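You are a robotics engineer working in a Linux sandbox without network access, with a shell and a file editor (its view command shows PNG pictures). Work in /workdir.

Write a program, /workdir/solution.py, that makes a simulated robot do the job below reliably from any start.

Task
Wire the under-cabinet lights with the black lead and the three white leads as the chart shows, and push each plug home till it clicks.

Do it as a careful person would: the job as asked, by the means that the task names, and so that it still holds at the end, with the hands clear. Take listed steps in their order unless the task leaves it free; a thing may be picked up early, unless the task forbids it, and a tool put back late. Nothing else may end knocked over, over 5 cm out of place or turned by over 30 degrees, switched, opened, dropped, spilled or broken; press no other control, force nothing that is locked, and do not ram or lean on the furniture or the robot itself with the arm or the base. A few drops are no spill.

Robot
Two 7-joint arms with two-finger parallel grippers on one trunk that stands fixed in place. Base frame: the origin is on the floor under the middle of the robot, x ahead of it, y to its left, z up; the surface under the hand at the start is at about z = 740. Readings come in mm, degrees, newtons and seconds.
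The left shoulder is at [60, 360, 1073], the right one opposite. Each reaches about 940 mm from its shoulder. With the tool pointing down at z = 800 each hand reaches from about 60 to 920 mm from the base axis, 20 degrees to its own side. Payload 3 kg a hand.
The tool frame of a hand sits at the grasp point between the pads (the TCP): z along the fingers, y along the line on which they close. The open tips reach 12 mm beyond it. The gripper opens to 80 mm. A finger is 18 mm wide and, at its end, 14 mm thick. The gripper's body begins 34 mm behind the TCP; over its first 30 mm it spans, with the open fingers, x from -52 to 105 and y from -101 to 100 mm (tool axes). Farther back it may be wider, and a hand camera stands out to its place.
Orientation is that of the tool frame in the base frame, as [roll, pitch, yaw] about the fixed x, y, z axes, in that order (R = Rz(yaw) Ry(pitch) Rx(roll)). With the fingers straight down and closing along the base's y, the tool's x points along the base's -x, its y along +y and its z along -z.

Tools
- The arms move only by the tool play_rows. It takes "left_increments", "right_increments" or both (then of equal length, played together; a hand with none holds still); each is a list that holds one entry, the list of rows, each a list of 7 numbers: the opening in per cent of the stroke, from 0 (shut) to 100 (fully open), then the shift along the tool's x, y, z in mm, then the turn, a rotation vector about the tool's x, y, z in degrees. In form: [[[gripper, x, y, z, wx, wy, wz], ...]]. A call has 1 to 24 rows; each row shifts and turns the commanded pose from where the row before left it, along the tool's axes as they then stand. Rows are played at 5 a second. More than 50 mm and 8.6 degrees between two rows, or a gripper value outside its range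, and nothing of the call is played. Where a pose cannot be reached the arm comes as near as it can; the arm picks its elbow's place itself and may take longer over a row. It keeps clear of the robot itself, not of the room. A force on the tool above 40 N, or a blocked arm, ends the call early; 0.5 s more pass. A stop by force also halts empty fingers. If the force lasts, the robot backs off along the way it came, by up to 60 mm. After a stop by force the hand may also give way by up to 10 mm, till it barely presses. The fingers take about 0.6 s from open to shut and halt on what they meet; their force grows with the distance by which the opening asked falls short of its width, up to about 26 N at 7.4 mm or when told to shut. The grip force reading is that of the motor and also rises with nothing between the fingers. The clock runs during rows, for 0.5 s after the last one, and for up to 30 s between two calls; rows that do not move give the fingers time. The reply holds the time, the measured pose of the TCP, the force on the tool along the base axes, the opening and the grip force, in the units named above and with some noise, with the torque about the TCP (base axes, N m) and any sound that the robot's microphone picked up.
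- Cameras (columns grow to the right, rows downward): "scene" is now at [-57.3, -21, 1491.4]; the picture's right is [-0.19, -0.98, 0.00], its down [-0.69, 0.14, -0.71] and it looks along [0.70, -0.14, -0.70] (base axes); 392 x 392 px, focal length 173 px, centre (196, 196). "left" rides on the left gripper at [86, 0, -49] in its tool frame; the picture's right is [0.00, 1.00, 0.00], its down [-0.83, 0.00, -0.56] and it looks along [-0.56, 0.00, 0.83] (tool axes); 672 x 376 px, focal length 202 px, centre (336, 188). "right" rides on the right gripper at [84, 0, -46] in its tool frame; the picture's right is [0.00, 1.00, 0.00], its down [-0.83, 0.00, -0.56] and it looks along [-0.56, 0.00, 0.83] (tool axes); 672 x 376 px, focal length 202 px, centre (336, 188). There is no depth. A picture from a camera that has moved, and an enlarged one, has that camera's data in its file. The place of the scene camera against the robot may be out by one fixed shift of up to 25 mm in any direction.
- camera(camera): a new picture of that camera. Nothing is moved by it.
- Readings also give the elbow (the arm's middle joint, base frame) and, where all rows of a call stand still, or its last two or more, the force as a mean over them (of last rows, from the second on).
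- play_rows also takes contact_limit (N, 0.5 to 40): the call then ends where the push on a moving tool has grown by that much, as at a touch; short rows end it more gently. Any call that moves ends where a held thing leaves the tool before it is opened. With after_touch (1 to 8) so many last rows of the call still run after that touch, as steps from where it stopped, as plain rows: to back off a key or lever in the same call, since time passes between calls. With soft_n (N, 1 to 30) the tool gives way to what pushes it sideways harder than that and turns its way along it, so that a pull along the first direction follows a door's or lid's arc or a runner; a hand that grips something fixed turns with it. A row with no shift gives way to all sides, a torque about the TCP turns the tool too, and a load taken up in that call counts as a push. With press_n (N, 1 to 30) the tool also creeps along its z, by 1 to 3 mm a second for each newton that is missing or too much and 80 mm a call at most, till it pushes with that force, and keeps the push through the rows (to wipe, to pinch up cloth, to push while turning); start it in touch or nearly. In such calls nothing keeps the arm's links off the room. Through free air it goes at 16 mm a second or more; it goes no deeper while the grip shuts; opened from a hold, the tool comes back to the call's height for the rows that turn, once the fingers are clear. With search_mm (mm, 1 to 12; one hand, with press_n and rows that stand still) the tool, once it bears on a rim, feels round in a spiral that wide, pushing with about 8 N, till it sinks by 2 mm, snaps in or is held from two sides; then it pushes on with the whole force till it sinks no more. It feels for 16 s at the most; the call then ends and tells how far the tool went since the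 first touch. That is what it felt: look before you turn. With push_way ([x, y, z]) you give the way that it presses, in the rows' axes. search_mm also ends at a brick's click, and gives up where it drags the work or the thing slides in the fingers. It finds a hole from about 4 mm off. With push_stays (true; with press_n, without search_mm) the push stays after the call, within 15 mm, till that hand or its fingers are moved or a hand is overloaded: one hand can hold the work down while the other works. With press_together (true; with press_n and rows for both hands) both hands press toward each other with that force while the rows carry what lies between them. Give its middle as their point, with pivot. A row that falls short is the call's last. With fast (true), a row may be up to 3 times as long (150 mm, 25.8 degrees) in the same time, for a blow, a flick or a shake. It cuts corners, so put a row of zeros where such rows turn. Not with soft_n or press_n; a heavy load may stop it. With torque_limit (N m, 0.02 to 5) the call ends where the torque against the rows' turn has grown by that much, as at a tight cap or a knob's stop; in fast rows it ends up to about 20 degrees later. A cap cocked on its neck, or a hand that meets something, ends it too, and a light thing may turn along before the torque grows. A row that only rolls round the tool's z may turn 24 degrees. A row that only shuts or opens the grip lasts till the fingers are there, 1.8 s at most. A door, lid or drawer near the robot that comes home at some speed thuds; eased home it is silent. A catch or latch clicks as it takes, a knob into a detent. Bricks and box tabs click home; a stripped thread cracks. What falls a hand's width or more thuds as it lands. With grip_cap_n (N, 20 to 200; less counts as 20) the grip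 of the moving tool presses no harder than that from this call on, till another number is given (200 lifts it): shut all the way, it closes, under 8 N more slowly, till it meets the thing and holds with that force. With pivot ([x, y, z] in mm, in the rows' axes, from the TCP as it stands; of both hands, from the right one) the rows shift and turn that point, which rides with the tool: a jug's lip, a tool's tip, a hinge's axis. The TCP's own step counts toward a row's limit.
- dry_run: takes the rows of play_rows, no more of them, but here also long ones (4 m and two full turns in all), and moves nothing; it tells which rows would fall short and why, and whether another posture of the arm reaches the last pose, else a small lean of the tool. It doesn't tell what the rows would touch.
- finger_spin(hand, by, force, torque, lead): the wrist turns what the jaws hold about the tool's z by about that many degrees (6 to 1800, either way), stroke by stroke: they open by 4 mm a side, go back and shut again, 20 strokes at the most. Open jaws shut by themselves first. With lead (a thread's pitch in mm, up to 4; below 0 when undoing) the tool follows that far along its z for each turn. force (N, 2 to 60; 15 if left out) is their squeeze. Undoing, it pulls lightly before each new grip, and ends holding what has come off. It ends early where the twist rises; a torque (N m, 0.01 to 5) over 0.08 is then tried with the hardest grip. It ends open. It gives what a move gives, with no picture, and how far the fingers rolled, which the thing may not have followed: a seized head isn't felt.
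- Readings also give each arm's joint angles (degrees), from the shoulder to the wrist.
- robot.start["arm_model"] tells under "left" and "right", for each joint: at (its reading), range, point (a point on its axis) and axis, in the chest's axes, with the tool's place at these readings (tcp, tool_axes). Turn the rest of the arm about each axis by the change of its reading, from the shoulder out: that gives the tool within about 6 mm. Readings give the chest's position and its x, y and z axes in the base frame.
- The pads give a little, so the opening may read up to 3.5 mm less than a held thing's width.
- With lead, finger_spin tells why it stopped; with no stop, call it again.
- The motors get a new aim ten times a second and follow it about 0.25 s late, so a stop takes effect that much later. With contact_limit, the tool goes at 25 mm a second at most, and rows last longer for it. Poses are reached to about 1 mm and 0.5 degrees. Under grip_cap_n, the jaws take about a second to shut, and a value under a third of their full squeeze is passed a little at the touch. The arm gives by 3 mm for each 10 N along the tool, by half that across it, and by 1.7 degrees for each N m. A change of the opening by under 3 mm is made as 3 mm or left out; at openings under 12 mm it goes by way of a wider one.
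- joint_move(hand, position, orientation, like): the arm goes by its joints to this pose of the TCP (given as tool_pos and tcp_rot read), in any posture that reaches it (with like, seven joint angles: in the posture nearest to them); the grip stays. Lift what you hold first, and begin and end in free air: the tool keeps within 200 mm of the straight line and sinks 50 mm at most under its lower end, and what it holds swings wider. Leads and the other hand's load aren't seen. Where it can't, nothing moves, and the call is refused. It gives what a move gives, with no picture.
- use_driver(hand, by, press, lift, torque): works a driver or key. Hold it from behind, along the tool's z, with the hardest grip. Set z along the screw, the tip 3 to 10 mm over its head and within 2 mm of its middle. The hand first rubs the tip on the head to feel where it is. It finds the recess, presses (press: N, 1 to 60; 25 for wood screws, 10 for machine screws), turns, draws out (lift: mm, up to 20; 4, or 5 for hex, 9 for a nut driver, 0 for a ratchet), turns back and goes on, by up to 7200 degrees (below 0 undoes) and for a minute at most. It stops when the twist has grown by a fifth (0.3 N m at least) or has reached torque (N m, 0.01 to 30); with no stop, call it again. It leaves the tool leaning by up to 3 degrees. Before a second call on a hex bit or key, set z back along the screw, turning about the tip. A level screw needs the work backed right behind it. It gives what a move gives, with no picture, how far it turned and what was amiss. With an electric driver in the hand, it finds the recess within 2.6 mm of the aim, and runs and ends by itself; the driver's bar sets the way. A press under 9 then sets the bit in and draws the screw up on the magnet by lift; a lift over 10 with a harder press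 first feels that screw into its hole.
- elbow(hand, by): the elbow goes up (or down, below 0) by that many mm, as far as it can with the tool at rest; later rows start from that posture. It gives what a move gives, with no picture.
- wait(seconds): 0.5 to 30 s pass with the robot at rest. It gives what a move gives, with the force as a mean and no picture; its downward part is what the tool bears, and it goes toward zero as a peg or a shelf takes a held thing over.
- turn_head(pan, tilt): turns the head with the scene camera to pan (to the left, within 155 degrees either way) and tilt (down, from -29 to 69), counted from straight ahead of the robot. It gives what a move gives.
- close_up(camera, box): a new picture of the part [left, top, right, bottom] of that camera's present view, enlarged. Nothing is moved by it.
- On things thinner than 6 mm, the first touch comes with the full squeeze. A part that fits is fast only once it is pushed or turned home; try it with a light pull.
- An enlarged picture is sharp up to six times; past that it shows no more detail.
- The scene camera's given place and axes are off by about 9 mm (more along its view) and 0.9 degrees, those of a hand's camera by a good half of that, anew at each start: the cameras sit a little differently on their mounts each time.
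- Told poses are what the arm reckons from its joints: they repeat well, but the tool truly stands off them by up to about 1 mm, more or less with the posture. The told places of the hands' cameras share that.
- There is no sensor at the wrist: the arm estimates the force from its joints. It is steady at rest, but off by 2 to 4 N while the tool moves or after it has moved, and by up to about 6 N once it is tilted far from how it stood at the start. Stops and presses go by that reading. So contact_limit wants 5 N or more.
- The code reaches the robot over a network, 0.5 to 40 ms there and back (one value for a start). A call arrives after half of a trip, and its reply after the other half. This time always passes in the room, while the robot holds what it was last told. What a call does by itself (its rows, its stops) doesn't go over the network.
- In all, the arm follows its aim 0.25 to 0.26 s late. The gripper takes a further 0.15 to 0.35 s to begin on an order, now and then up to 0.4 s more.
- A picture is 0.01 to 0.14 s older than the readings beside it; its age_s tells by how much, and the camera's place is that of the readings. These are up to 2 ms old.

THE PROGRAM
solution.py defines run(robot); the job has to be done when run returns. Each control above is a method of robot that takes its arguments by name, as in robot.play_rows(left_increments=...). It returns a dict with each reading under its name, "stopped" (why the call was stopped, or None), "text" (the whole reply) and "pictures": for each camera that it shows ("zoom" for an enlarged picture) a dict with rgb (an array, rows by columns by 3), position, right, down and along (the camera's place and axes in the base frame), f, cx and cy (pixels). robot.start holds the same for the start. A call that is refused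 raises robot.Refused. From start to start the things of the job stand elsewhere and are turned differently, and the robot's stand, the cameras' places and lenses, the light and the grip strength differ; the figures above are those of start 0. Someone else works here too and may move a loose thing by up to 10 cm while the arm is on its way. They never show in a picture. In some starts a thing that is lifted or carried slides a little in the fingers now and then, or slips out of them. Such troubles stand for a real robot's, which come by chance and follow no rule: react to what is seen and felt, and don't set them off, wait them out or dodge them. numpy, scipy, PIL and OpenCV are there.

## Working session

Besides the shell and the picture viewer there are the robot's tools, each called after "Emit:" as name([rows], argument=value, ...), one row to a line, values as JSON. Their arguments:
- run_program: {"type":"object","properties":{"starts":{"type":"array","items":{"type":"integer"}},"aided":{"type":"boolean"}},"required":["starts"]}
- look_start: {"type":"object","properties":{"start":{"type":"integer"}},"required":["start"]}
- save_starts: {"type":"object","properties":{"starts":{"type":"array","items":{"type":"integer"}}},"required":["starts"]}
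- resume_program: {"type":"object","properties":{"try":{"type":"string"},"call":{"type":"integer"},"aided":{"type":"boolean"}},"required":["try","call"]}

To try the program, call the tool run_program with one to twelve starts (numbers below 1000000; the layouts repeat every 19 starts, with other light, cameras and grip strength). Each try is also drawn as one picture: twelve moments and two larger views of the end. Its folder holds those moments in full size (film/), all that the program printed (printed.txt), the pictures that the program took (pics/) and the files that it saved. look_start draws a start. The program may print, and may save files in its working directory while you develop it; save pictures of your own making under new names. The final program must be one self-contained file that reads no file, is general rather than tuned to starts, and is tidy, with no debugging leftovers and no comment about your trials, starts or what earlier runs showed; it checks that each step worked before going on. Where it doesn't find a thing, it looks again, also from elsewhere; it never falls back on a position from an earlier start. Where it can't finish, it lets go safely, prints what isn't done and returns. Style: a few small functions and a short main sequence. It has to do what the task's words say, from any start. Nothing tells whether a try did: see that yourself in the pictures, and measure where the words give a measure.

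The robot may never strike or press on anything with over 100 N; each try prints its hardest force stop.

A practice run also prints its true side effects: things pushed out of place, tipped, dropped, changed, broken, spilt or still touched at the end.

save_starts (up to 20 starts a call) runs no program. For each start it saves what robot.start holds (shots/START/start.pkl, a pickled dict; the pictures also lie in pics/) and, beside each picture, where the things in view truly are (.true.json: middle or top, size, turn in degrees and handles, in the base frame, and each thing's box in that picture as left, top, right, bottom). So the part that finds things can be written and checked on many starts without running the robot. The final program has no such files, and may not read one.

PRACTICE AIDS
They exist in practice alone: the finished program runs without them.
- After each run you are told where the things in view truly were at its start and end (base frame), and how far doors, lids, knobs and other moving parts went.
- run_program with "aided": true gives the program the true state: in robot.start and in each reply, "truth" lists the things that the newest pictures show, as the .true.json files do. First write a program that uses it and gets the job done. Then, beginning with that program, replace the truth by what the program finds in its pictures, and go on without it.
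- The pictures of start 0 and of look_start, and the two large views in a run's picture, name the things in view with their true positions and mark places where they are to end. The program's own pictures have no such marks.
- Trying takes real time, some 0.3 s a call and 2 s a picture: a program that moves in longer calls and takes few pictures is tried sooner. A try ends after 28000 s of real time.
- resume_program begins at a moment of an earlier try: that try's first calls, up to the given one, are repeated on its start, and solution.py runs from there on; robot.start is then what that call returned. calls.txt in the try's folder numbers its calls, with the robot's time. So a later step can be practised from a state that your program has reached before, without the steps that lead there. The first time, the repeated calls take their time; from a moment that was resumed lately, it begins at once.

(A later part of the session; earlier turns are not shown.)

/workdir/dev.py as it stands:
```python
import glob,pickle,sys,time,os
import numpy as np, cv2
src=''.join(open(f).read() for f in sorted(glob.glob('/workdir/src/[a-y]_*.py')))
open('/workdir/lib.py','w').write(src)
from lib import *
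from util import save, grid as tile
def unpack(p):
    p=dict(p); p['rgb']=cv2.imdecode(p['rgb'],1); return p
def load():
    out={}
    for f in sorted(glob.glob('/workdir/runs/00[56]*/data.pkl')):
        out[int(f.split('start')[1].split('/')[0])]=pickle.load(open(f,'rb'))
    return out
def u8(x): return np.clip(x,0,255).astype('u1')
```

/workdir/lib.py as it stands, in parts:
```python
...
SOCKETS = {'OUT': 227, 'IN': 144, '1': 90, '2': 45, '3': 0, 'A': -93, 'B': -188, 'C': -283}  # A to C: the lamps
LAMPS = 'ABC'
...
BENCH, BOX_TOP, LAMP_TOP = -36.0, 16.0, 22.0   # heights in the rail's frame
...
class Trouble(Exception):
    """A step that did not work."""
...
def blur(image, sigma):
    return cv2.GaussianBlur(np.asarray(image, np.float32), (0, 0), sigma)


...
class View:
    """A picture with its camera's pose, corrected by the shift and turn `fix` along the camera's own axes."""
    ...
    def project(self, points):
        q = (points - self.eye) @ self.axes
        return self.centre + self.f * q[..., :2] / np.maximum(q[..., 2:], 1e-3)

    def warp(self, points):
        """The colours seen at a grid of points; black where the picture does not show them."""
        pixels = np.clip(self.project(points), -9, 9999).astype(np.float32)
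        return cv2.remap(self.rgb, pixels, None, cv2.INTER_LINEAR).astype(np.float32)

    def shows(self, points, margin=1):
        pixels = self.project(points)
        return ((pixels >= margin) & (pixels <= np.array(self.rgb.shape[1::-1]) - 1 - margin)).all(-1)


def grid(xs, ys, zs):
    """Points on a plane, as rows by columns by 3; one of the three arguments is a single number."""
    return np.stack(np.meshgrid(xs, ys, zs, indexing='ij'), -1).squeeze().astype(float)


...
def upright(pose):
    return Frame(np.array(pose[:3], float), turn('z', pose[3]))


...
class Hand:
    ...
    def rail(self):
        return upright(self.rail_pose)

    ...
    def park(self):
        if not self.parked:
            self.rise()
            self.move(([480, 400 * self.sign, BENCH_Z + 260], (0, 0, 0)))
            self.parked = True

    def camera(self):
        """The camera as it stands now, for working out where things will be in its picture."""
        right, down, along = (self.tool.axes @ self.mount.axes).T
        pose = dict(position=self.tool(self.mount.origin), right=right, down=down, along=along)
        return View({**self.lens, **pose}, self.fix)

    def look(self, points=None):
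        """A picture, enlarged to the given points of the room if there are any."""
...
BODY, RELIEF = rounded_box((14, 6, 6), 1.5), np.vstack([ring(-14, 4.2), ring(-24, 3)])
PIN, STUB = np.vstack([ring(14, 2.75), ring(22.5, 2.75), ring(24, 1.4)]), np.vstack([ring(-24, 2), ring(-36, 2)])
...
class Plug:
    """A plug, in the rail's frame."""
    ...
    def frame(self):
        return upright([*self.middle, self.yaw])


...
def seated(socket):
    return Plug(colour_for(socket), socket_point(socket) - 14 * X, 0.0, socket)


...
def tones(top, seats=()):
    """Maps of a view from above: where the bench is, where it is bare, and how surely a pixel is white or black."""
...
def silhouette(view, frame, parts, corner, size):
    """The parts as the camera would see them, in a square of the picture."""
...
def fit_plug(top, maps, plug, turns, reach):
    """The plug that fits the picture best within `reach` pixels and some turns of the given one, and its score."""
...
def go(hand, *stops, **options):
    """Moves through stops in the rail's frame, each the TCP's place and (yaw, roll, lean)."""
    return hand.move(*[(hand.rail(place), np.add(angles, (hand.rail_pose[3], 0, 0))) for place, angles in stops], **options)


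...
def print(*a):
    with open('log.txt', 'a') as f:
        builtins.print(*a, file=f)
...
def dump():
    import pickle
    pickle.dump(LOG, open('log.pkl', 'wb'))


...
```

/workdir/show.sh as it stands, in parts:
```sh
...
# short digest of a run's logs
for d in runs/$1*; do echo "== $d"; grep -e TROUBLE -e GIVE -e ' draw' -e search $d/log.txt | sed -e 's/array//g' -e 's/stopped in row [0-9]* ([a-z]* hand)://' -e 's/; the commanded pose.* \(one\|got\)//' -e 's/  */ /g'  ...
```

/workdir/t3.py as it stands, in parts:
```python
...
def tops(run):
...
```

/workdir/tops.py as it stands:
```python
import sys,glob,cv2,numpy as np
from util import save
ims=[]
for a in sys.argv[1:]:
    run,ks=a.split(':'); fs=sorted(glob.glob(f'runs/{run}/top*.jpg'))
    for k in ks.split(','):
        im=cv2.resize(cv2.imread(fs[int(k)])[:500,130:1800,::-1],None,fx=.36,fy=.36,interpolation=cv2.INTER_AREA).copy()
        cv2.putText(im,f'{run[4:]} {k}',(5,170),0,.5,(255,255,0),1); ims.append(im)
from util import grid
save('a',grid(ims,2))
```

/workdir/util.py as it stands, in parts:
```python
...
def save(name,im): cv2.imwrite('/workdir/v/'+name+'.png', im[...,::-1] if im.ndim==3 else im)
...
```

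View /workdir/v/a.png

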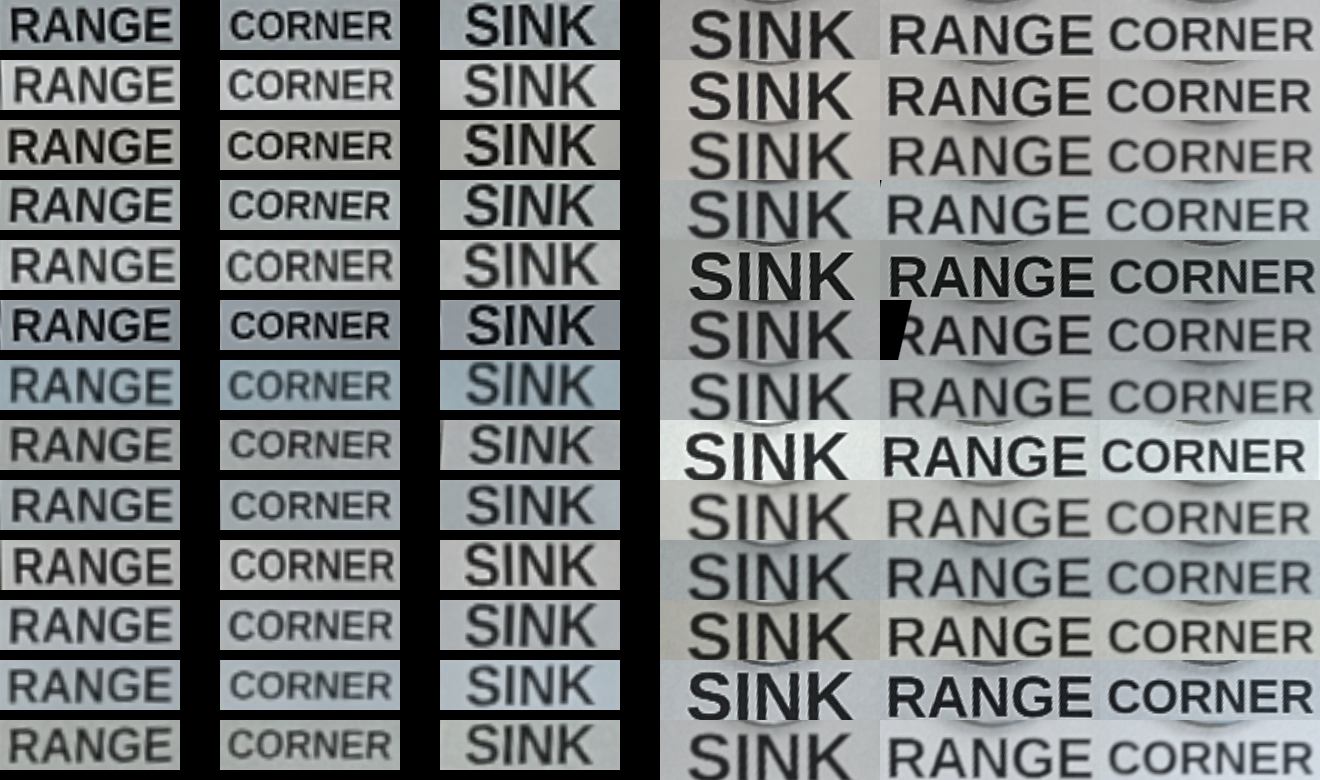

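```bash
cd /workdir && cat > src/d_schart.py <<'E'
# ---------------------------------------------------------------- the chart

def long_box(outline):
    """The corners, clockwise from the top left, of an outline that has the shape of a box on the chart; else None."""
    rectangle = cv2.minAreaRect(outline)
    short, long = sorted(rectangle[1])
    if short > 9 and 2 < long / short < 5 and cv2.contourArea(cv2.convexHull(outline)) > 0.8 * short * long:
        corners = cv2.boxPoints(rectangle)
        left, right = (pair[pair[:, 1].argsort()] for pair in corners[corners[:, 0].argsort()].reshape(2, 2, 2))
        return np.array([left[0], right[0], right[1], left[1]])


def chart_boxes(view):
    """The corners of the chart's eight blue boxes, as 4 rows by 2 columns by 4 corners, or None."""
    rgb = blur(view.rgb, 1.5) + 8
    blue, found = np.log(rgb[..., 2] / rgb[..., 0]), []
    for level in np.arange(-0.5, 0.5, 0.01):
        outlines = cv2.findContours((blue > level).astype(np.uint8), cv2.RETR_EXTERNAL, cv2.CHAIN_APPROX_SIMPLE)[0]
        boxes = [box for box in map(long_box, outlines) if box is not None]
        for box in boxes:
            size = np.linalg.norm(box[1] - box[0])
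            near = [b for b in boxes if 0.75 < np.linalg.norm(b[1] - b[0]) / size < 1.33 and abs(b - box).max() < 2.6 * size]
            if len(near) == 8:
                columns = np.reshape(sorted(near, key=lambda b: b[0, 0]), (2, 4, 4, 2))
                found.append(np.stack([sorted(column, key=lambda b: b[0, 1]) for column in columns], 1))
                break
    return np.median(found, axis=0) if found else None


def likeness(view, corners, label):
    """How well the word in a box of the chart matches a lamp's label."""
    mapping = cv2.getPerspectiveTransform(np.float32(corners), np.float32([[12, 6], [108, 6], [108, 38], [12, 38]]))
    word = cv2.warpPerspective(view.rgb, mapping, (120, 44)).mean(2, dtype=np.float32)
    patterns = [cv2.resize(blur(label, 1.5), size, interpolation=cv2.INTER_AREA)
                for size in itertools.product(range(76, 108, 2), range(20, 34, 3))]
    return max(cv2.matchTemplate(word, pattern, cv2.TM_CCOEFF_NORMED).max() for pattern in patterns)
E
cat > t4.py <<'E'
from dev import *
D=load()
ims=[]
for k,d in D.items():
    v=View(unpack(d['scene'][1]))
    t=time.time(); b=chart_boxes(v)
    r=d['right']; rail=upright(r['rail']); tiles=[View(unpack(p),r['fix']) for p in r['tiles'][1:]]
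    L=[]
    for n in LAMPS:
        pts=rail(grid(np.arange(19, 2, -0.3), SOCKETS[n] + np.arange(32, -32, -0.3), BOX_TOP))
        tv=max(tiles,key=lambda tv:tv.shows(pts).mean()); L.append(tv.warp(pts).mean(2))
    if b is None: builtins.print(k,'none'); continue
    M=np.array([[likeness(v,b[i,1],l) for l in L] for i in (1,2,3)],float)
    builtins.print(k,round(time.time()-t,2),M.round(2).tolist())
E
python3 t4.py
```

```text
0 0.48 [[0.41, 0.95, 0.56], [0.38, 0.39, 0.93], [0.97, 0.4, 0.41]]
13 0.49 [[0.42, 0.94, 0.55], [0.36, 0.41, 0.93], [0.97, 0.45, 0.4]]
1 0.45 [[0.39, 0.95, 0.52], [0.4, 0.45, 0.93], [0.93, 0.47, 0.39]]
10 0.45 [[0.39, 0.91, 0.55], [0.37, 0.47, 0.91], [0.93, 0.49, 0.4]]
11 0.48 [[0.39, 0.92, 0.48], [0.41, 0.53, 0.92], [0.95, 0.45, 0.33]]
12 0.45 [[0.38, 0.67, 0.54], [0.36, 0.28, 0.9], [0.94, 0.37, 0.42]]
14 0.44 [[0.42, 0.93, 0.53], [0.4, 0.42, 0.91], [0.94, 0.43, 0.43]]
16 0.44 [[0.39, 0.85, 0.54], [0.35, 0.39, 0.92], [0.93, 0.45, 0.39]]
17 0.45 [[0.41, 0.95, 0.54], [0.4, 0.43, 0.94], [0.95, 0.45, 0.43]]
2 0.48 [[0.41, 0.92, 0.55], [0.42, 0.46, 0.89], [0.98, 0.43, 0.43]]
22 0.5 [[0.41, 0.95, 0.54], [0.44, 0.51, 0.9], [0.95, 0.44, 0.39]]
27 0.44 [[0.41, 0.95, 0.56], [0.43, 0.47, 0.95], [0.95, 0.47, 0.41]]
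5 0.47 [[0.41, 0.93, 0.51], [0.43, 0.46, 0.95], [0.96, 0.43, 0.39]]
7 0.47 [[0.43, 0.93, 0.53], [0.4, 0.47, 0.91], [0.96, 0.41, 0.44]]
```

```bash
cd /workdir && cat >> src/d_schart.py <<'E'


def chart_views(hand):
    """Pictures of the space behind the rail: first from the head, then from the hand at several places."""
    space = hand.rail(grid([60, 330], [-300, 300], [BENCH, 300]).reshape(-1, 3))
    hand.park()
    pixels = View(hand.robot.camera(camera='scene')['pictures']['scene']).project(space)
    box = np.clip(np.r_[pixels.min(0), pixels.max(0)], 0, 391).astype(int).tolist()
    yield View(hand.robot.close_up(camera='scene', box=box)['pictures']['zoom'])
    for y in (0, -100, 100):
        go(hand, ([-180, y, 200], (0, 0, 35)))
        yield hand.look(hand.rail(grid(180, [-330, 330], [0, 240])))


def read_chart(hand):
    """For each socket, the one that it is to be joined to. The chart's words are matched with the lamps' labels."""
    spots = [hand.rail(grid(np.arange(19, 2, -0.3), SOCKETS[lamp] + np.arange(32, -32, -0.3), BOX_TOP)) for lamp in LAMPS]
    go(hand, ([-70, SOCKETS['B'], 140], (0, 0, -10)))
    view = hand.look(np.array(spots) * 1.0)
    labels = [view.warp(spot).mean(2) for spot in spots]
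    for view in chart_views(hand):
        boxes = chart_boxes(view)
        if boxes is not None:
            match = np.array([[likeness(view, box, label) for label in labels] for box in boxes[1:, 1]])
            rows, lamps = linear_sum_assignment(-match)
            print('chart', match.astype(float).round(2).tolist())  # DEV
            if match[rows, lamps].min() > 0.7:
                pairs = [('OUT', 'IN')] + [(str(row + 1), LAMPS[lamp]) for row, lamp in zip(rows, lamps)]
                return dict(pairs + [pair[::-1] for pair in pairs])
    raise Trouble('the chart could not be read')
E
sed -i 's/view = hand.look(np.array(spots) \* 1.0)/view = hand.look(spots)/' src/d_schart.py
for d in runs/012* runs/011*; do echo "== $d: $(grep 'survey white' $d/log.txt | awk '{printf "%s/%s ", $(NF-1), $NF}' | sed 's/\.0//g')"; done
python3 - <<'E'
import glob,re
for d in sorted(glob.glob('/workdir/runs/01[12]*')):
    out=[];cur=None
    for l in open(d+'/log.txt'):
        if l.startswith(' push'): cur=[l.split()[1],0,0,False]; out.append(cur)
        if l.startswith('   step'):
            a=re.findall(r'\[([^\]]*)\]',l); f=-float(a[2].split()[0])
            if 'snap' in l and not cur[3]: cur[3]=True; cur[2]=f
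            if not cur[3]: cur[1]=max(cur[1],f)
    print(d[-11:],' '.join(f'{c[0]}:{c[1]:.0f}/{c[2]:.0f}' for c in out))
E
grep -A9 ' push' runs/012_start4/log.txt | head -40
```

```text
== runs/012_start13: 3/122 4/132 5/139 5/129 4/132 3/54 4/72 4/1992 4/1991 4/1991 5/1991 4/1991 
== runs/012_start14: 2/46 2/40 6/56 5/1 5/2 5/1 
== runs/012_start16: 4/107 2/113 3/63 4/34 6/77 6/79 6/1989 7/1987 9/1987 8/1988 8/1988 7/1988 
== runs/012_start3: 4/209 4/136 5/122 5/99 4/81 4/1992 4/1992 4/1992 4/1992 4/1992 
== runs/012_start4: 1/143 2/84 5/73 5/95 5/100 4/1992 4/1992 4/1992 4/1992 4/1992 
== runs/012_start6: 1/130 2/94 3/37 7/97 6/97 4/1992 4/1992 4/1992 4/1992 4/1992 4/1992 
== runs/012_start8: 3/188 4/146 5/109 5/82 5/81 5/1991 5/1991 5/1990 5/1989 5/1990 5/1990 
== runs/012_start9: 2/128 5/21 2/102 4/98 6/68 6/1989 5/1991 5/1991 5/1991 5/1990 
== runs/011_start0: 3/69 3/67 3/67 8/87 7/367 6/311 7/1987 9/1984 8/1986 8/1987 7/1988 7/1988 
== runs/011_start10: 6/82 8/66 6/14 6/69 6/71 7/1988 10/1983 9/1983 10/1981 10/1980 
== runs/011_start13: 3/123 6/112 3/121 3/42 4/268 5/1991 5/1990 5/1990 5/1990 5/1990 5/1990 5/1990 5/1990 5/1990 5/1990 5/1990 
== runs/011_start14: 2/44 3/27 5/78 4/75 4/1993 5/1991 7/1988 6/1990 11/1984 65/1930 64/1922 65/1929 
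== runs/011_start16: 4/106 4/70 4/87 4/159 5/143 5/158 5/157 5/125 5/158 5/147 5/159 5/142 5/135 5/74 6/1990 9/1985 
== runs/011_start3: 4/210 4/137 5/122 5/100 5/116 4/1993 4/1992 5/1991 6/1988 7/1987 7/1987 8/1986 
== runs/011_start4: 1/147 2/87 4/76 6/97 6/88 4/1992 4/1992 6/1988 6/1988 7/1988 
== runs/011_start6: 1/127 2/94 4/36 4/97 6/89 4/1992 4/1992 7/1987 
 push A 0 73
   step [ 3.   0.5 -0.6] [ 3.1  0.3 -0.2] [-2.  -0.8  1. ] None None
   step [ 5.5  0.4 -0.5] [ 4.3  0.3 -0.1] [-3.8 -1.8  0.8] None None
   step [ 8.   0.2 -0.4] [ 5.9  0.5 -0. ] [-7.  -2.3  1.5] None None
   step [10.5 -0.1 -0.2] [ 7.9  0.4 -0.1] [-8.2 -2.5  3. ] None None
   step [13.  -0.4  0.1] [ 9.6  0.3 -0.2] [-7.4 -1.1  1.1] snap None
   step [15.5 -0.5  0.3] [10.4  0.  -0.3] [-15.9  -2.3   2.7] None None
   step [18.  -0.8  0.6] [10.4  0.1 -0.2] [-22.4  -3.3   4.6] None None
   eased [10.3  0.  -0.4] [ 0.2 -1.1 -0.1]
  held in [-0.4  0.3 10.3] 90 11.1
--
 push B 0 123
   step [ 3.   0.6 -0.2] [ 2.3  0.2 -0.4] [-2.8 -1.1 -0.1] None None
   step [ 5.5  0.5 -0.2] [ 3.5  0.2 -0.3] [-5.2 -0.4  1.6] None None
   step [ 8.   0.4 -0. ] [ 5.3  0.  -0.2] [-9.1 -0.6  1.2] None None
   step [10.5  0.4  0.1] [ 5.9  0.2 -0.3] [-12.3  -1.5   2.2] None None
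   step [13.   0.2  0.4] [ 9.5  0.2 -0.3] [-9.1 -1.8  1.4] snap None
   step [15.5 -0.   0.5] [10.4  0.1 -0.3] [-12.9  -1.8   3.2] None None
   step [18.  -0.2  0.9] [10.4  0.1 -0.3] [-19.9  -0.8   3.6] None None
   eased [10.3  0.  -0.4] [ 2.   0.  -0.5]
  held in [-0.3  0.3 10.3] 91 11.1
--
 push C 0 171
   step [ 3.   0.5 -0.6] [2.3 0.  0.4] [-2.5  0.3  1.4] None None
   step [ 5.5  0.6 -0.5] [3.6 0.2 0.2] [-5.8  0.1  1.7] None None
   step [ 8.   0.6 -0.3] [5.2 0.3 0.5] [-9.7 -0.2  2.3] None None
   step [10.5  0.5  0. ] [8.3 0.3 0.2] [-10.9  -0.1   3. ] None None
   step [13.   0.5  0.4] [9.7 0.2 0.4] [-10.6   0.5   2.5] snap None
   step [15.5  0.6  0.7] [10.4  0.   0.4] [-16.3   0.2   3.4] None None
   step [18.   0.6  1.1] [10.4  0.   0.4] [-26.7  -0.2   6.3] None None
   eased [10.3  0.   0.2] [-1.3  1.1 -0.8]
  held in [-0.2  0.3 10.9] 90 11.1
--
 push 3 0 223
   step [ 3.  -0.  -0.4] [ 2.9 -0.9  0. ] [-1.3 -1.6  1. ] None None
   step [ 5.5 -0.2 -0.2] [ 4.1 -0.9 -0.1] [-3.4 -0.8  0.8] None None
   step [ 8.  -0.3 -0.1] [ 6.4 -0.8  0.1] [-7.1  0.   1.9] None None
   step [10.5 -0.3  0.1] [ 8.3 -1.   0.1] [-7.7  0.5  2.6] None None
   step [13.  -0.3  0.4] [10.8 -1.  -0.1] [-10.    0.7   3.1] snap None
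   step [15.5 -0.2  0.8] [10.8 -1.   0. ] [-16.7   3.2   3.6] None NoneTraceback (most recent call last):
  File "<stdin>", line 7, in <module>
IndexError: list index out of range
```

```bash
cd /workdir && python3 - <<'E'
import glob,re
for d in sorted(glob.glob('/workdir/runs/01[12]*')):
    out=[];cur=None
    for l in open(d+'/log.txt'):
        if l.startswith(' push'): cur=[l.split()[1],0,0,False]; out.append(cur)
        if l.startswith('   step'):
            a=re.findall(r'\[([^\]]*)\]',l); f=-float(a[-1].split()[0]) if len(a)<3 else -float(a[2].split()[0])
            if 'snap' in l and not cur[3]: cur[3]=True; cur[2]=f
            if not cur[3]: cur[1]=max(cur[1],f)
    print(d[-11:],' '.join(f'{c[0]}:{c[1]:.0f}/{c[2]:.0f}' for c in out))
E
rm -f v/a.png; python3 - <<'E'
import cv2,glob,numpy as np
fs=sorted(glob.glob('/workdir/runs/012_start14/top*.jpg'))
cv2.imwrite('/workdir/v/a.png',np.vstack([cv2.imread(fs[k])[:480,200:1800] for k in (2,3)]))
E
```

```text
/011_start0 A:9/11 B:16/16 2:21/17 3:18/17 C:20/15 1:8/10 OUT:13/11 IN:11/12
011_start10 A:8/9 B:9/9 C:12/12 2:18/17 1:12/10 3:8/11 OUT:16/17 IN:16/17
011_start13 A:12/12 B:14/13 C:8/7 1:10/10 3:18/17
011_start14 B:8/9 C:12/12 2:11/12 1:15/12 3:18/16
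011_start16 A:13/14 B:12/11 3:10/9 C:19/14 2:14/18 1:17/17
/011_start3 A:8/9 B:19/20 C:10/11 2:12/14 1:12/12 3:16/15 OUT:15/15
/011_start4 A:9/9 B:14/11 C:14/11 2:12/13 1:12/9 3:9/9 IN:19/14
/011_start6 A:10/9 B:7/7 C:12/12 2:9/9 1:12/14 3:17/17 IN:14/18
012_start13 A:10/9 B:13/11 C:10/10 3:17/18 2:13/13 1:10/9 IN:11/12 OUT:10/10
012_start14 A:11/12 B:8/9
012_start16 A:13/13 B:17/12 C:16/9 3:10/10 2:13/14 1:15/14 IN:9/9 OUT:16/16
/012_start3 A:7/7 B:21/18 C:10/11 3:16/15 2:14/12 1:14/12 IN:11/12 OUT:14/15
/012_start4 A:8/7 B:12/9 C:11/11 3:8/10 2:13/13 1:10/8 IN:18/14 OUT:8/8
/012_start6 A:10/13 B:9/9 C:12/14 3:18/20 2:9/10 1:11/15 IN:12/12 OUT:12/13
/012_start8 A:6/8 B:14/16 C:11/12 3:13/10 2:8/9 1:15/15 IN:15/12 OUT:9/10
/012_start9 A:13/10 B:12/13 C:10/9 3:17/17 2:9/10 1:15/16 IN:17/17 OUT:11/12
```

View /workdir/v/a.png

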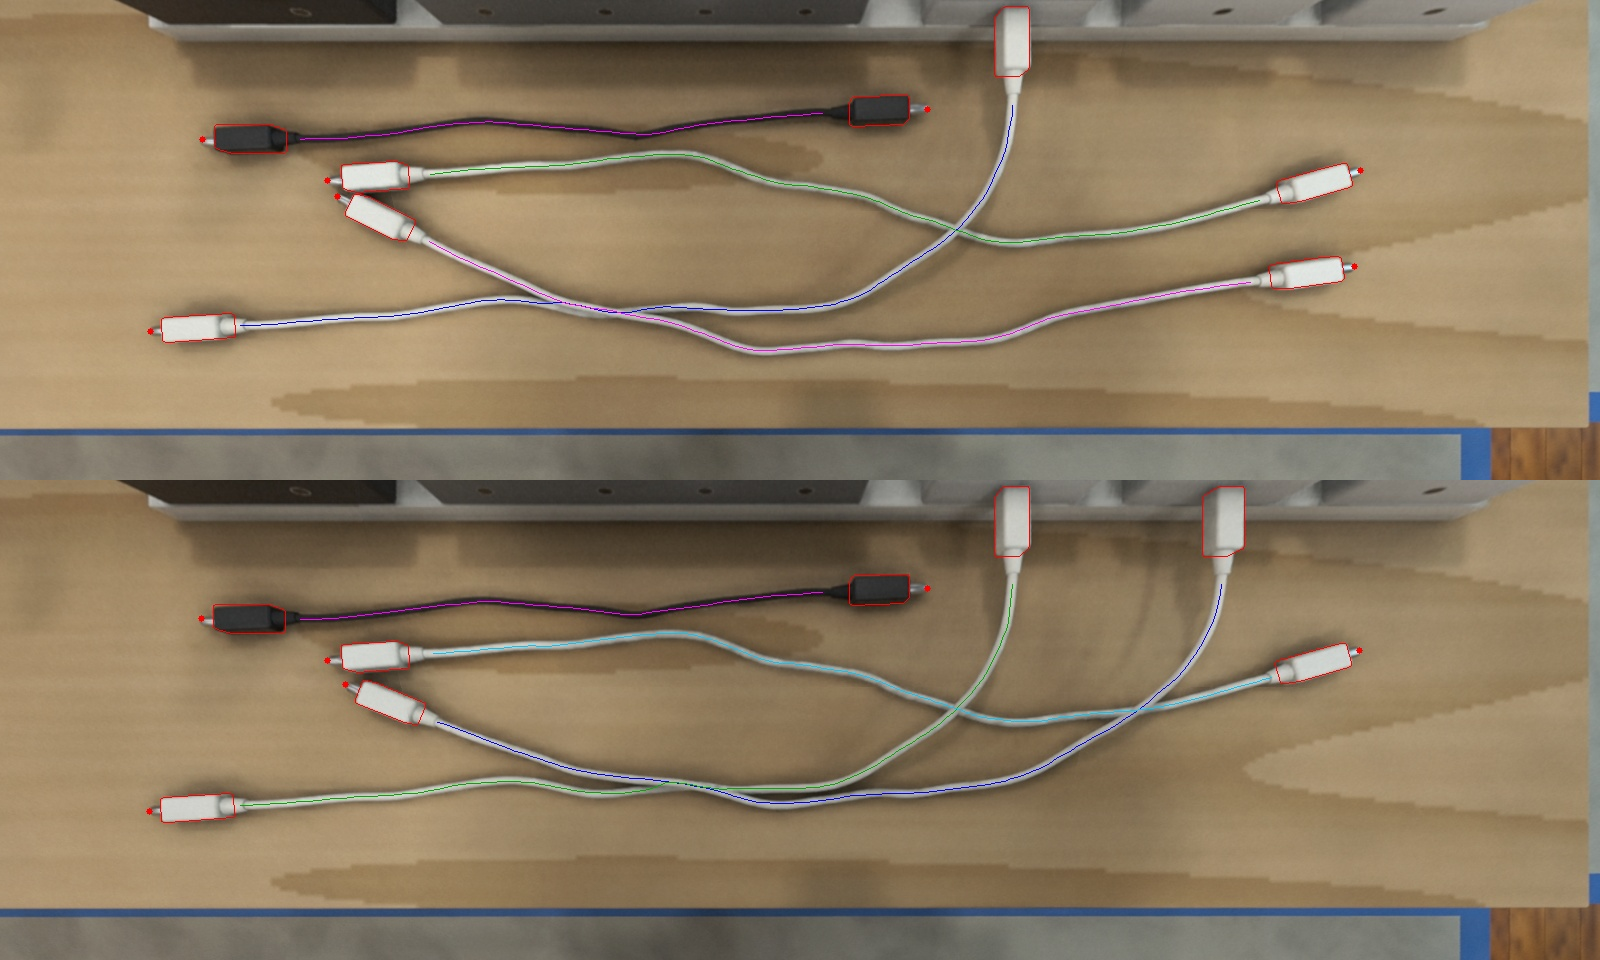

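```bash
cd /workdir && for d in runs/012*; do echo "== $d"; grep -e ' draw' -e pressed -e slid -e TROUBLE -e option $d/log.txt | grep -v free| sed -e 's/array//g' -e 's/stopped in row [0-9]* ([a-z]* hand)://' -e 's/; the commanded pose.* \(one\|got\)//' -e 's/  */ /g' | cut -c1-190; done
```

```text
== runs/012_start13
 draw 2 ('slide', 'left', 0, ([-23., 124.]), ([-90., 64.]), ([-90., 64.]), 94, 21)
 pressed None [-21.5 123.7 -11.8] [-2.6 2.4 7.6]
 slid None [-87.8 65.6 -20.1] [4.5 3.3 6.4]
 draw A ('slide', 'right', 0, ([ -41., -170.]), ([-110., -140.]), ([-110., -140.]), -82, 41)
 pressed None [ -38.8 -170.5 -11.6] [-4.5 -1.8 6. ]
 slid None [-110.3 -139.6 -23.4] [-1.2 -0.9 11. ]
 option IN left [-60. -3.] -98 -9 False
 draw IN ('draw_by_plug', 'left', 65, ([-62., 308.]), ([-130., 428.]), ([-53., 131.]), -90, 23)
 drawn None 11.0
== runs/012_start14
 draw A ('slide', 'right', 0, ([ -15., -166.]), ([-110., -121.]), ([-106., -121.]), -70, 38)
 pressed None [ -14.1 -166.2 -11.9] [-3.4 -1. 8.1]
 slid None [-109.1 -120.4 -20. ] [ 3.3 -3.1 7.5]
== runs/012_start16
 draw C ('slide', 'right', 0, ([ -29., -333.]), ([ -70., -273.]), ([ -70., -273.]), -86, 37)
 pressed None [ -26.5 -332.9 -11.8] [-3.4 -1.2 7.5]
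 slid the force on the tool passed its limit at 40 N (the readings are from after the stop) [ -67.1 -275.5 -11.6] [-0.3 -1.5 0.3]
 option IN left [-106. -65.] -88 6 False
 draw IN ('draw_by_plug', 'left', 65, ([-50., 239.]), ([-120., 434.]), ([-85., 132.]), -96, 28)
 drawn None 11.0
 option IN left [-95. 90.] -92 -13 False
 draw IN ('draw_by_cord', 'left', 23, ([-101., 209.]), ([-140., 254.]), ([-98., 146.]), -78, 40)
 drawn None 2.2
== runs/012_start3
 draw IN ('draw_by_plug', 'left', 65, ([-48., 307.]), ([-130., 457.]), ([-39., 163.]), -85, 17)
 drawn None 10.9
== runs/012_start4
 option IN left [-54. -40.] -90 22 False
 draw IN ('draw_by_plug', 'left', 65, ([-66., 269.]), ([-120., 434.]), ([-53., 131.]), -89, 22)
 drawn None 11.1
== runs/012_start6
 draw OUT ('slide', 'left', 0, ([-29., 280.]), ([-90., 280.]), ([-90., 280.]), 86, 42)
 pressed None [-29.1 279.6 -12.2] [-1.5 0.8 6.1]
 slid the force on the tool passed its limit at 40 N (the readings are from after the stop) [-43.8 279.7 -12.2] [ 0.1 -0.5 0. ]
 option IN left [-45. -30.] -94 14 False
 draw IN ('draw_by_plug', 'left', 65, ([-40., 281.]), ([-130., 431.]), ([-41., 140.]), -89, 19)
 drawn None 11.1
== runs/012_start8
 option IN left [-164. -32.] -130 1 False
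 draw IN ('draw_by_plug', 'left', 65, ([-46., 252.]), ([-130., 432.]), ([-81., 134.]), -102, 28)
 drawn None 11.2
 option IN left [-85. 123.] -74 -4 False
 draw IN ('draw_by_cord', 'left', 9, ([-102., 182.]), ([-140., 227.]), ([-115., 172.]), -52, 41)
 drawn None 2.9
== runs/012_start9
 option IN left [-36. 32.] -92 -4 False
 draw IN ('draw_by_plug', 'left', 65, ([-28., 343.]), ([-90., 433.]), ([-35., 136.]), -91, 14)
 drawn None 11.2
```

```bash
cd /workdir && rm -f v/a.png; python3 tops.py 012_start13:0,1,2,3 012_start16:0,1,2,3,4,5 012_start6:0,1,2,3,4,5,6,7
```

```text
(no output)
```

View /workdir/v/a.png

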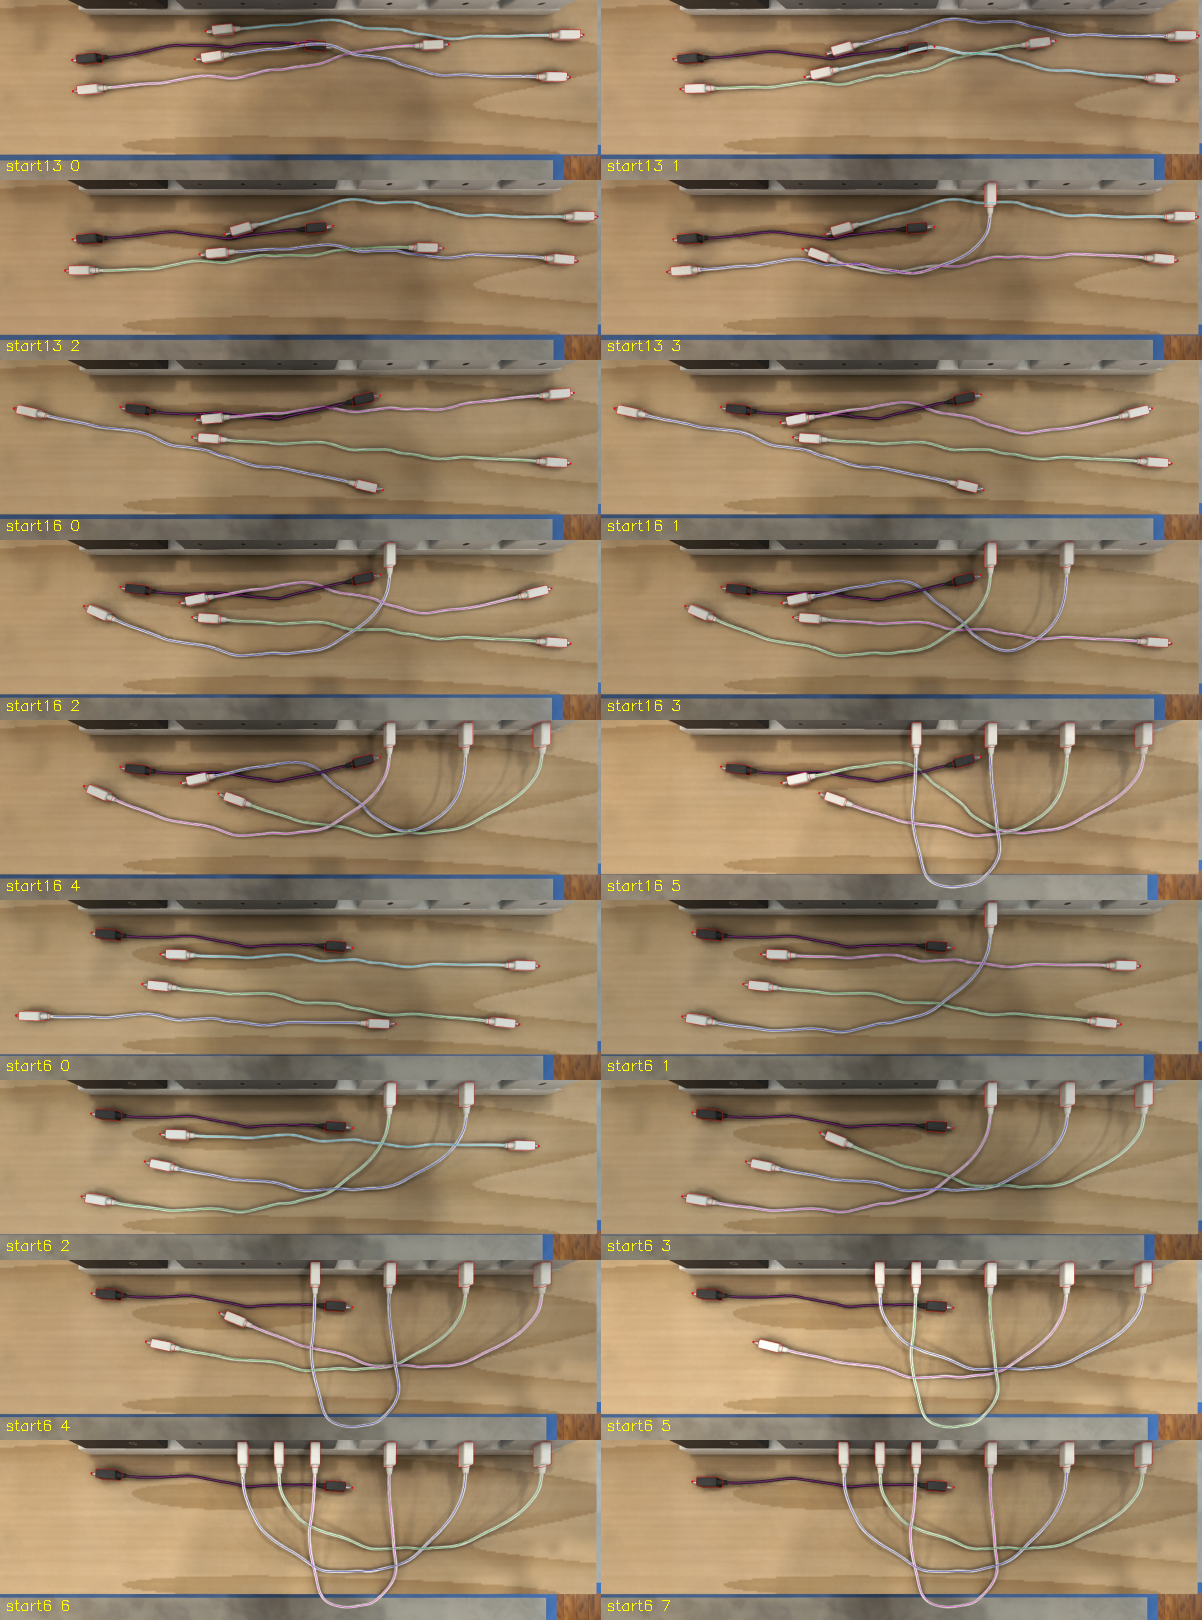

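```bash
cd /workdir && cat > t5.py <<'E'
from t3 import *
def seat_fit(top, maps, socket):
    plug=seated(socket)
    best=[]
    corner = np.round(top.project(plug.middle)).astype(int) - 100
    own=cv2.getRectSubPix(maps[plug.colour], (200, 200), (corner + 99.5).tolist())
    s,p=fit_plug(top,maps,Plug(plug.colour,plug.middle-4*X,0.),[0],14)
    return s,p.middle-plug.middle
rows=[]
for d in sorted(glob.glob('runs/01[12]*')):
    T,pose=tops(d[5:])
    for name,top,seats in T:
        maps=tones(top)
        for s in SOCKETS:
            sc,off=seat_fit(top,maps,s)
            rows.append((d[5:],name,s,s in seats,sc,off[0],off[1]))
pickle.dump(rows,open('/tmp/seat.pkl','wb'))
for s in SOCKETS:
    a=np.array([r[4:] for r in rows if r[2]==s and r[3]]); b=np.array([r[4:] for r in rows if r[2]==s and not r[3]])
    builtins.print(s,len(a),'score',np.percentile(a[:,0],[0,5,50]).round(2),'dx',np.percentile(a[:,1],[0,5,50,95,100]).round(1),'dy',np.percentile(a[:,2],[0,50,100]).round(1),'empty',np.percentile(b[:,0],[50,95,100]).round(2))
E
time python3 t5.py
```

```text
OUT 18 score [0.51 0.51 0.52] dx [-0.9 -0.9  0.9  1.   1. ] dy [-0.9  0.4  0.9] empty [0.11 0.12 0.12]
IN 20 score [0.43 0.43 0.49] dx [-0.8  0.4  0.9  1.4  1.4] dy [-0.4  0.4  1.3] empty [0.11 0.12 0.12]
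1 75 score [0.51 0.52 0.56] dx [-10.3  -8.1  -1.8   0.    0.5] dy [-3.2  0.   1.8] empty [0.11 0.12 0.27]
2 82 score [0.53 0.55 0.57] dx [-10.3  -9.8  -3.1  -0.8   0. ] dy [-1.4 -0.4  1.8] empty [0.11 0.13 0.15]
3 100 score [0.49 0.52 0.56] dx [-10.3 -10.3  -3.1   0.    0.5] dy [-0.9  0.4  1.8] empty [0.12 0.16 0.18]
A 147 score [0.5  0.52 0.54] dx [-10.3  -6.1  -0.9   0.5   0.5] dy [-0.9  0.4  1.3] empty [0.11 0.14 0.17]
B 143 score [0.09 0.49 0.52] dx [-2.7 -1.3  0.   0.9  2.4] dy [-0.9  0.4  6.4] empty [0.11 0.12 0.12]
C 112 score [0.48 0.49 0.51] dx [-1.3 -0.9  0.   0.5  0.9] dy [-2.7  0.9  3.1] empty [0.11 0.12 0.15]
real	0m35.259s
user	0m34.059s
sys	0m0.641s
```

```bash
cd /workdir && cat > t5.py <<'E'
from t3 import *
def standing_out(top, maps, socket):
    plug = seated(socket)
    corner = np.round(top.project(plug.middle)).astype(int) - 100
    own, bench = (cv2.getRectSubPix(np.float32(maps[k]), (200, 200), (corner + 99.5).tolist()) for k in (plug.colour, 'bench'))
    fits = []
    for out, side in itertools.product(np.arange(-2, 12, 0.5), (-1, 0, 1)):
        shape = silhouette(top, upright([*(plug.middle + [-out, side, 0]), 0]), [BODY, RELIEF, STUB], corner, 200) & (bench > 0)
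        fits.append(((own[shape] - 0.5).sum(), own[shape].mean(), out))
    return max(fits)[1:]
rows=[]
for d in sorted(glob.glob('runs/01[12]*')):
    T,pose=tops(d[5:])
    for name,top,seats in T:
        maps=tones(top)
        for s in SOCKETS:
            rows.append((d[5:],name,s,s in seats,*standing_out(top,maps,s)))
pickle.dump(rows,open('/tmp/seat.pkl','wb'))
for s in SOCKETS:
    a=np.array([r[4:] for r in rows if r[2]==s and r[3]]); b=np.array([r[4:] for r in rows if r[2]==s and not r[3]])
    builtins.print(s,len(a),'score',np.percentile(a[:,0],[0,5,50]).round(2),'dx',np.percentile(a[:,1],[0,5,50,95,100]).round(1),'empty',np.percentile(b[:,0],[50,95,100]).round(2))
E
time python3 t5.py
```

```text
OUT 18 score [0.81 0.85 0.87] dx [-2.  -1.6 -1.5  0.   0. ] empty [0.   0.05 0.18]
IN 20 score [0.8  0.81 0.83] dx [-2.  -2.  -1.8 -1.5 -1. ] empty [0.   0.04 0.05]
1 75 score [0.82 0.88 0.93] dx [-2.  -1.2 -0.5  5.5  6. ] empty [0.   0.08 0.44]
2 82 score [0.89 0.92 0.95] dx [-1.  -1.   0.   1.   1.5] empty [0.   0.09 0.15]
3 100 score [0.87 0.9  0.94] dx [-2.  -1.5 -0.5  2.   2.5] empty [0.   0.12 0.18]
A 147 score [0.86 0.88 0.9 ] dx [-1.5 -1.  -0.5  1.   3. ] empty [0.   0.14 0.19]
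B 143 score [0.   0.86 0.9 ] dx [-2.  -1.5 -0.5  0.5  2. ] empty [0.   0.06 0.07]
C 112 score [0.8  0.83 0.86] dx [-2.  -1.5 -1.   0.2  0.5] empty [0.   0.11 0.15]
real	0m48.504s
user	0m47.138s
sys	0m0.790s
```

```bash
cd /workdir && cat > t6.py <<'E'
from t3 import *
rows=pickle.load(open('/tmp/seat.pkl','rb'))
R=[r for r in rows if (r[3] and r[5]>=2) or (not r[3] and r[4]>0.3)]
builtins.print([(r[0][4:],r[1][3:],r[2],float(r[5])) for r in R])
ims=[];cache={}
for r in R[::2][:16]:
    if r[0] not in cache: cache={r[0]:tops(r[0])[0]}
    top=[t for n,t,_ in cache[r[0]] if n==r[1]][0]
    p=seated(r[2]); im=u8(top.rgb).copy()
    c=top.project(p.middle).astype(int)
    im=cv2.resize(im[:140,c[0]-60:c[0]+60],None,fx=2,fy=2)
    cv2.polylines(im,[cv2.convexHull(((top.project(p.frame(BODY))-[c[0]-60,0])*2+.5).astype('i4'))],True,(255,0,0),1)
    cv2.putText(im,f'{r[0][4:]} {r[2]} {r[5]}',(3,270),0,.5,(255,255,0),1); ims.append(im)
save('a',tile(ims,5))
E
rm -f v/a.png; python3 t6.py
```

```text
[('start13', '02', 'A', 3.0), ('start13', '04', 'A', 3.0), ('start13', '06', '1', -1.0), ('start13', '08', '1', 6.0), ('start13', '10', '1', 6.0), ('start13', '10', '3', 2.5), ('start13', '11', '1', 5.5), ('start13', '12', '1', 6.0), ('start13', '13', '1', 5.5), ('start13', '13', '3', 2.0), ('start13', '14', '1', 5.5), ('start13', '14', '3', 2.5), ('start13', '15', '1', 5.5), ('start13', '16', '1', 5.5), ('start13', '16', '3', 2.0), ('start13', '17', '1', 5.0), ('start13', '17', '3', 2.5), ('start13', '18', '1', 5.5), ('start13', '19', '1', 5.5), ('start13', '19', '3', 2.5), ('start13', '20', '1', 5.5), ('start14', '11', '1', 2.0), ('start14', '13', 'B', 2.0), ('start3', '15', '1', 2.0), ('start3', '16', '1', 2.5), ('start3', '17', '1', 2.5), ('start3', '18', '1', 2.0)]
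```

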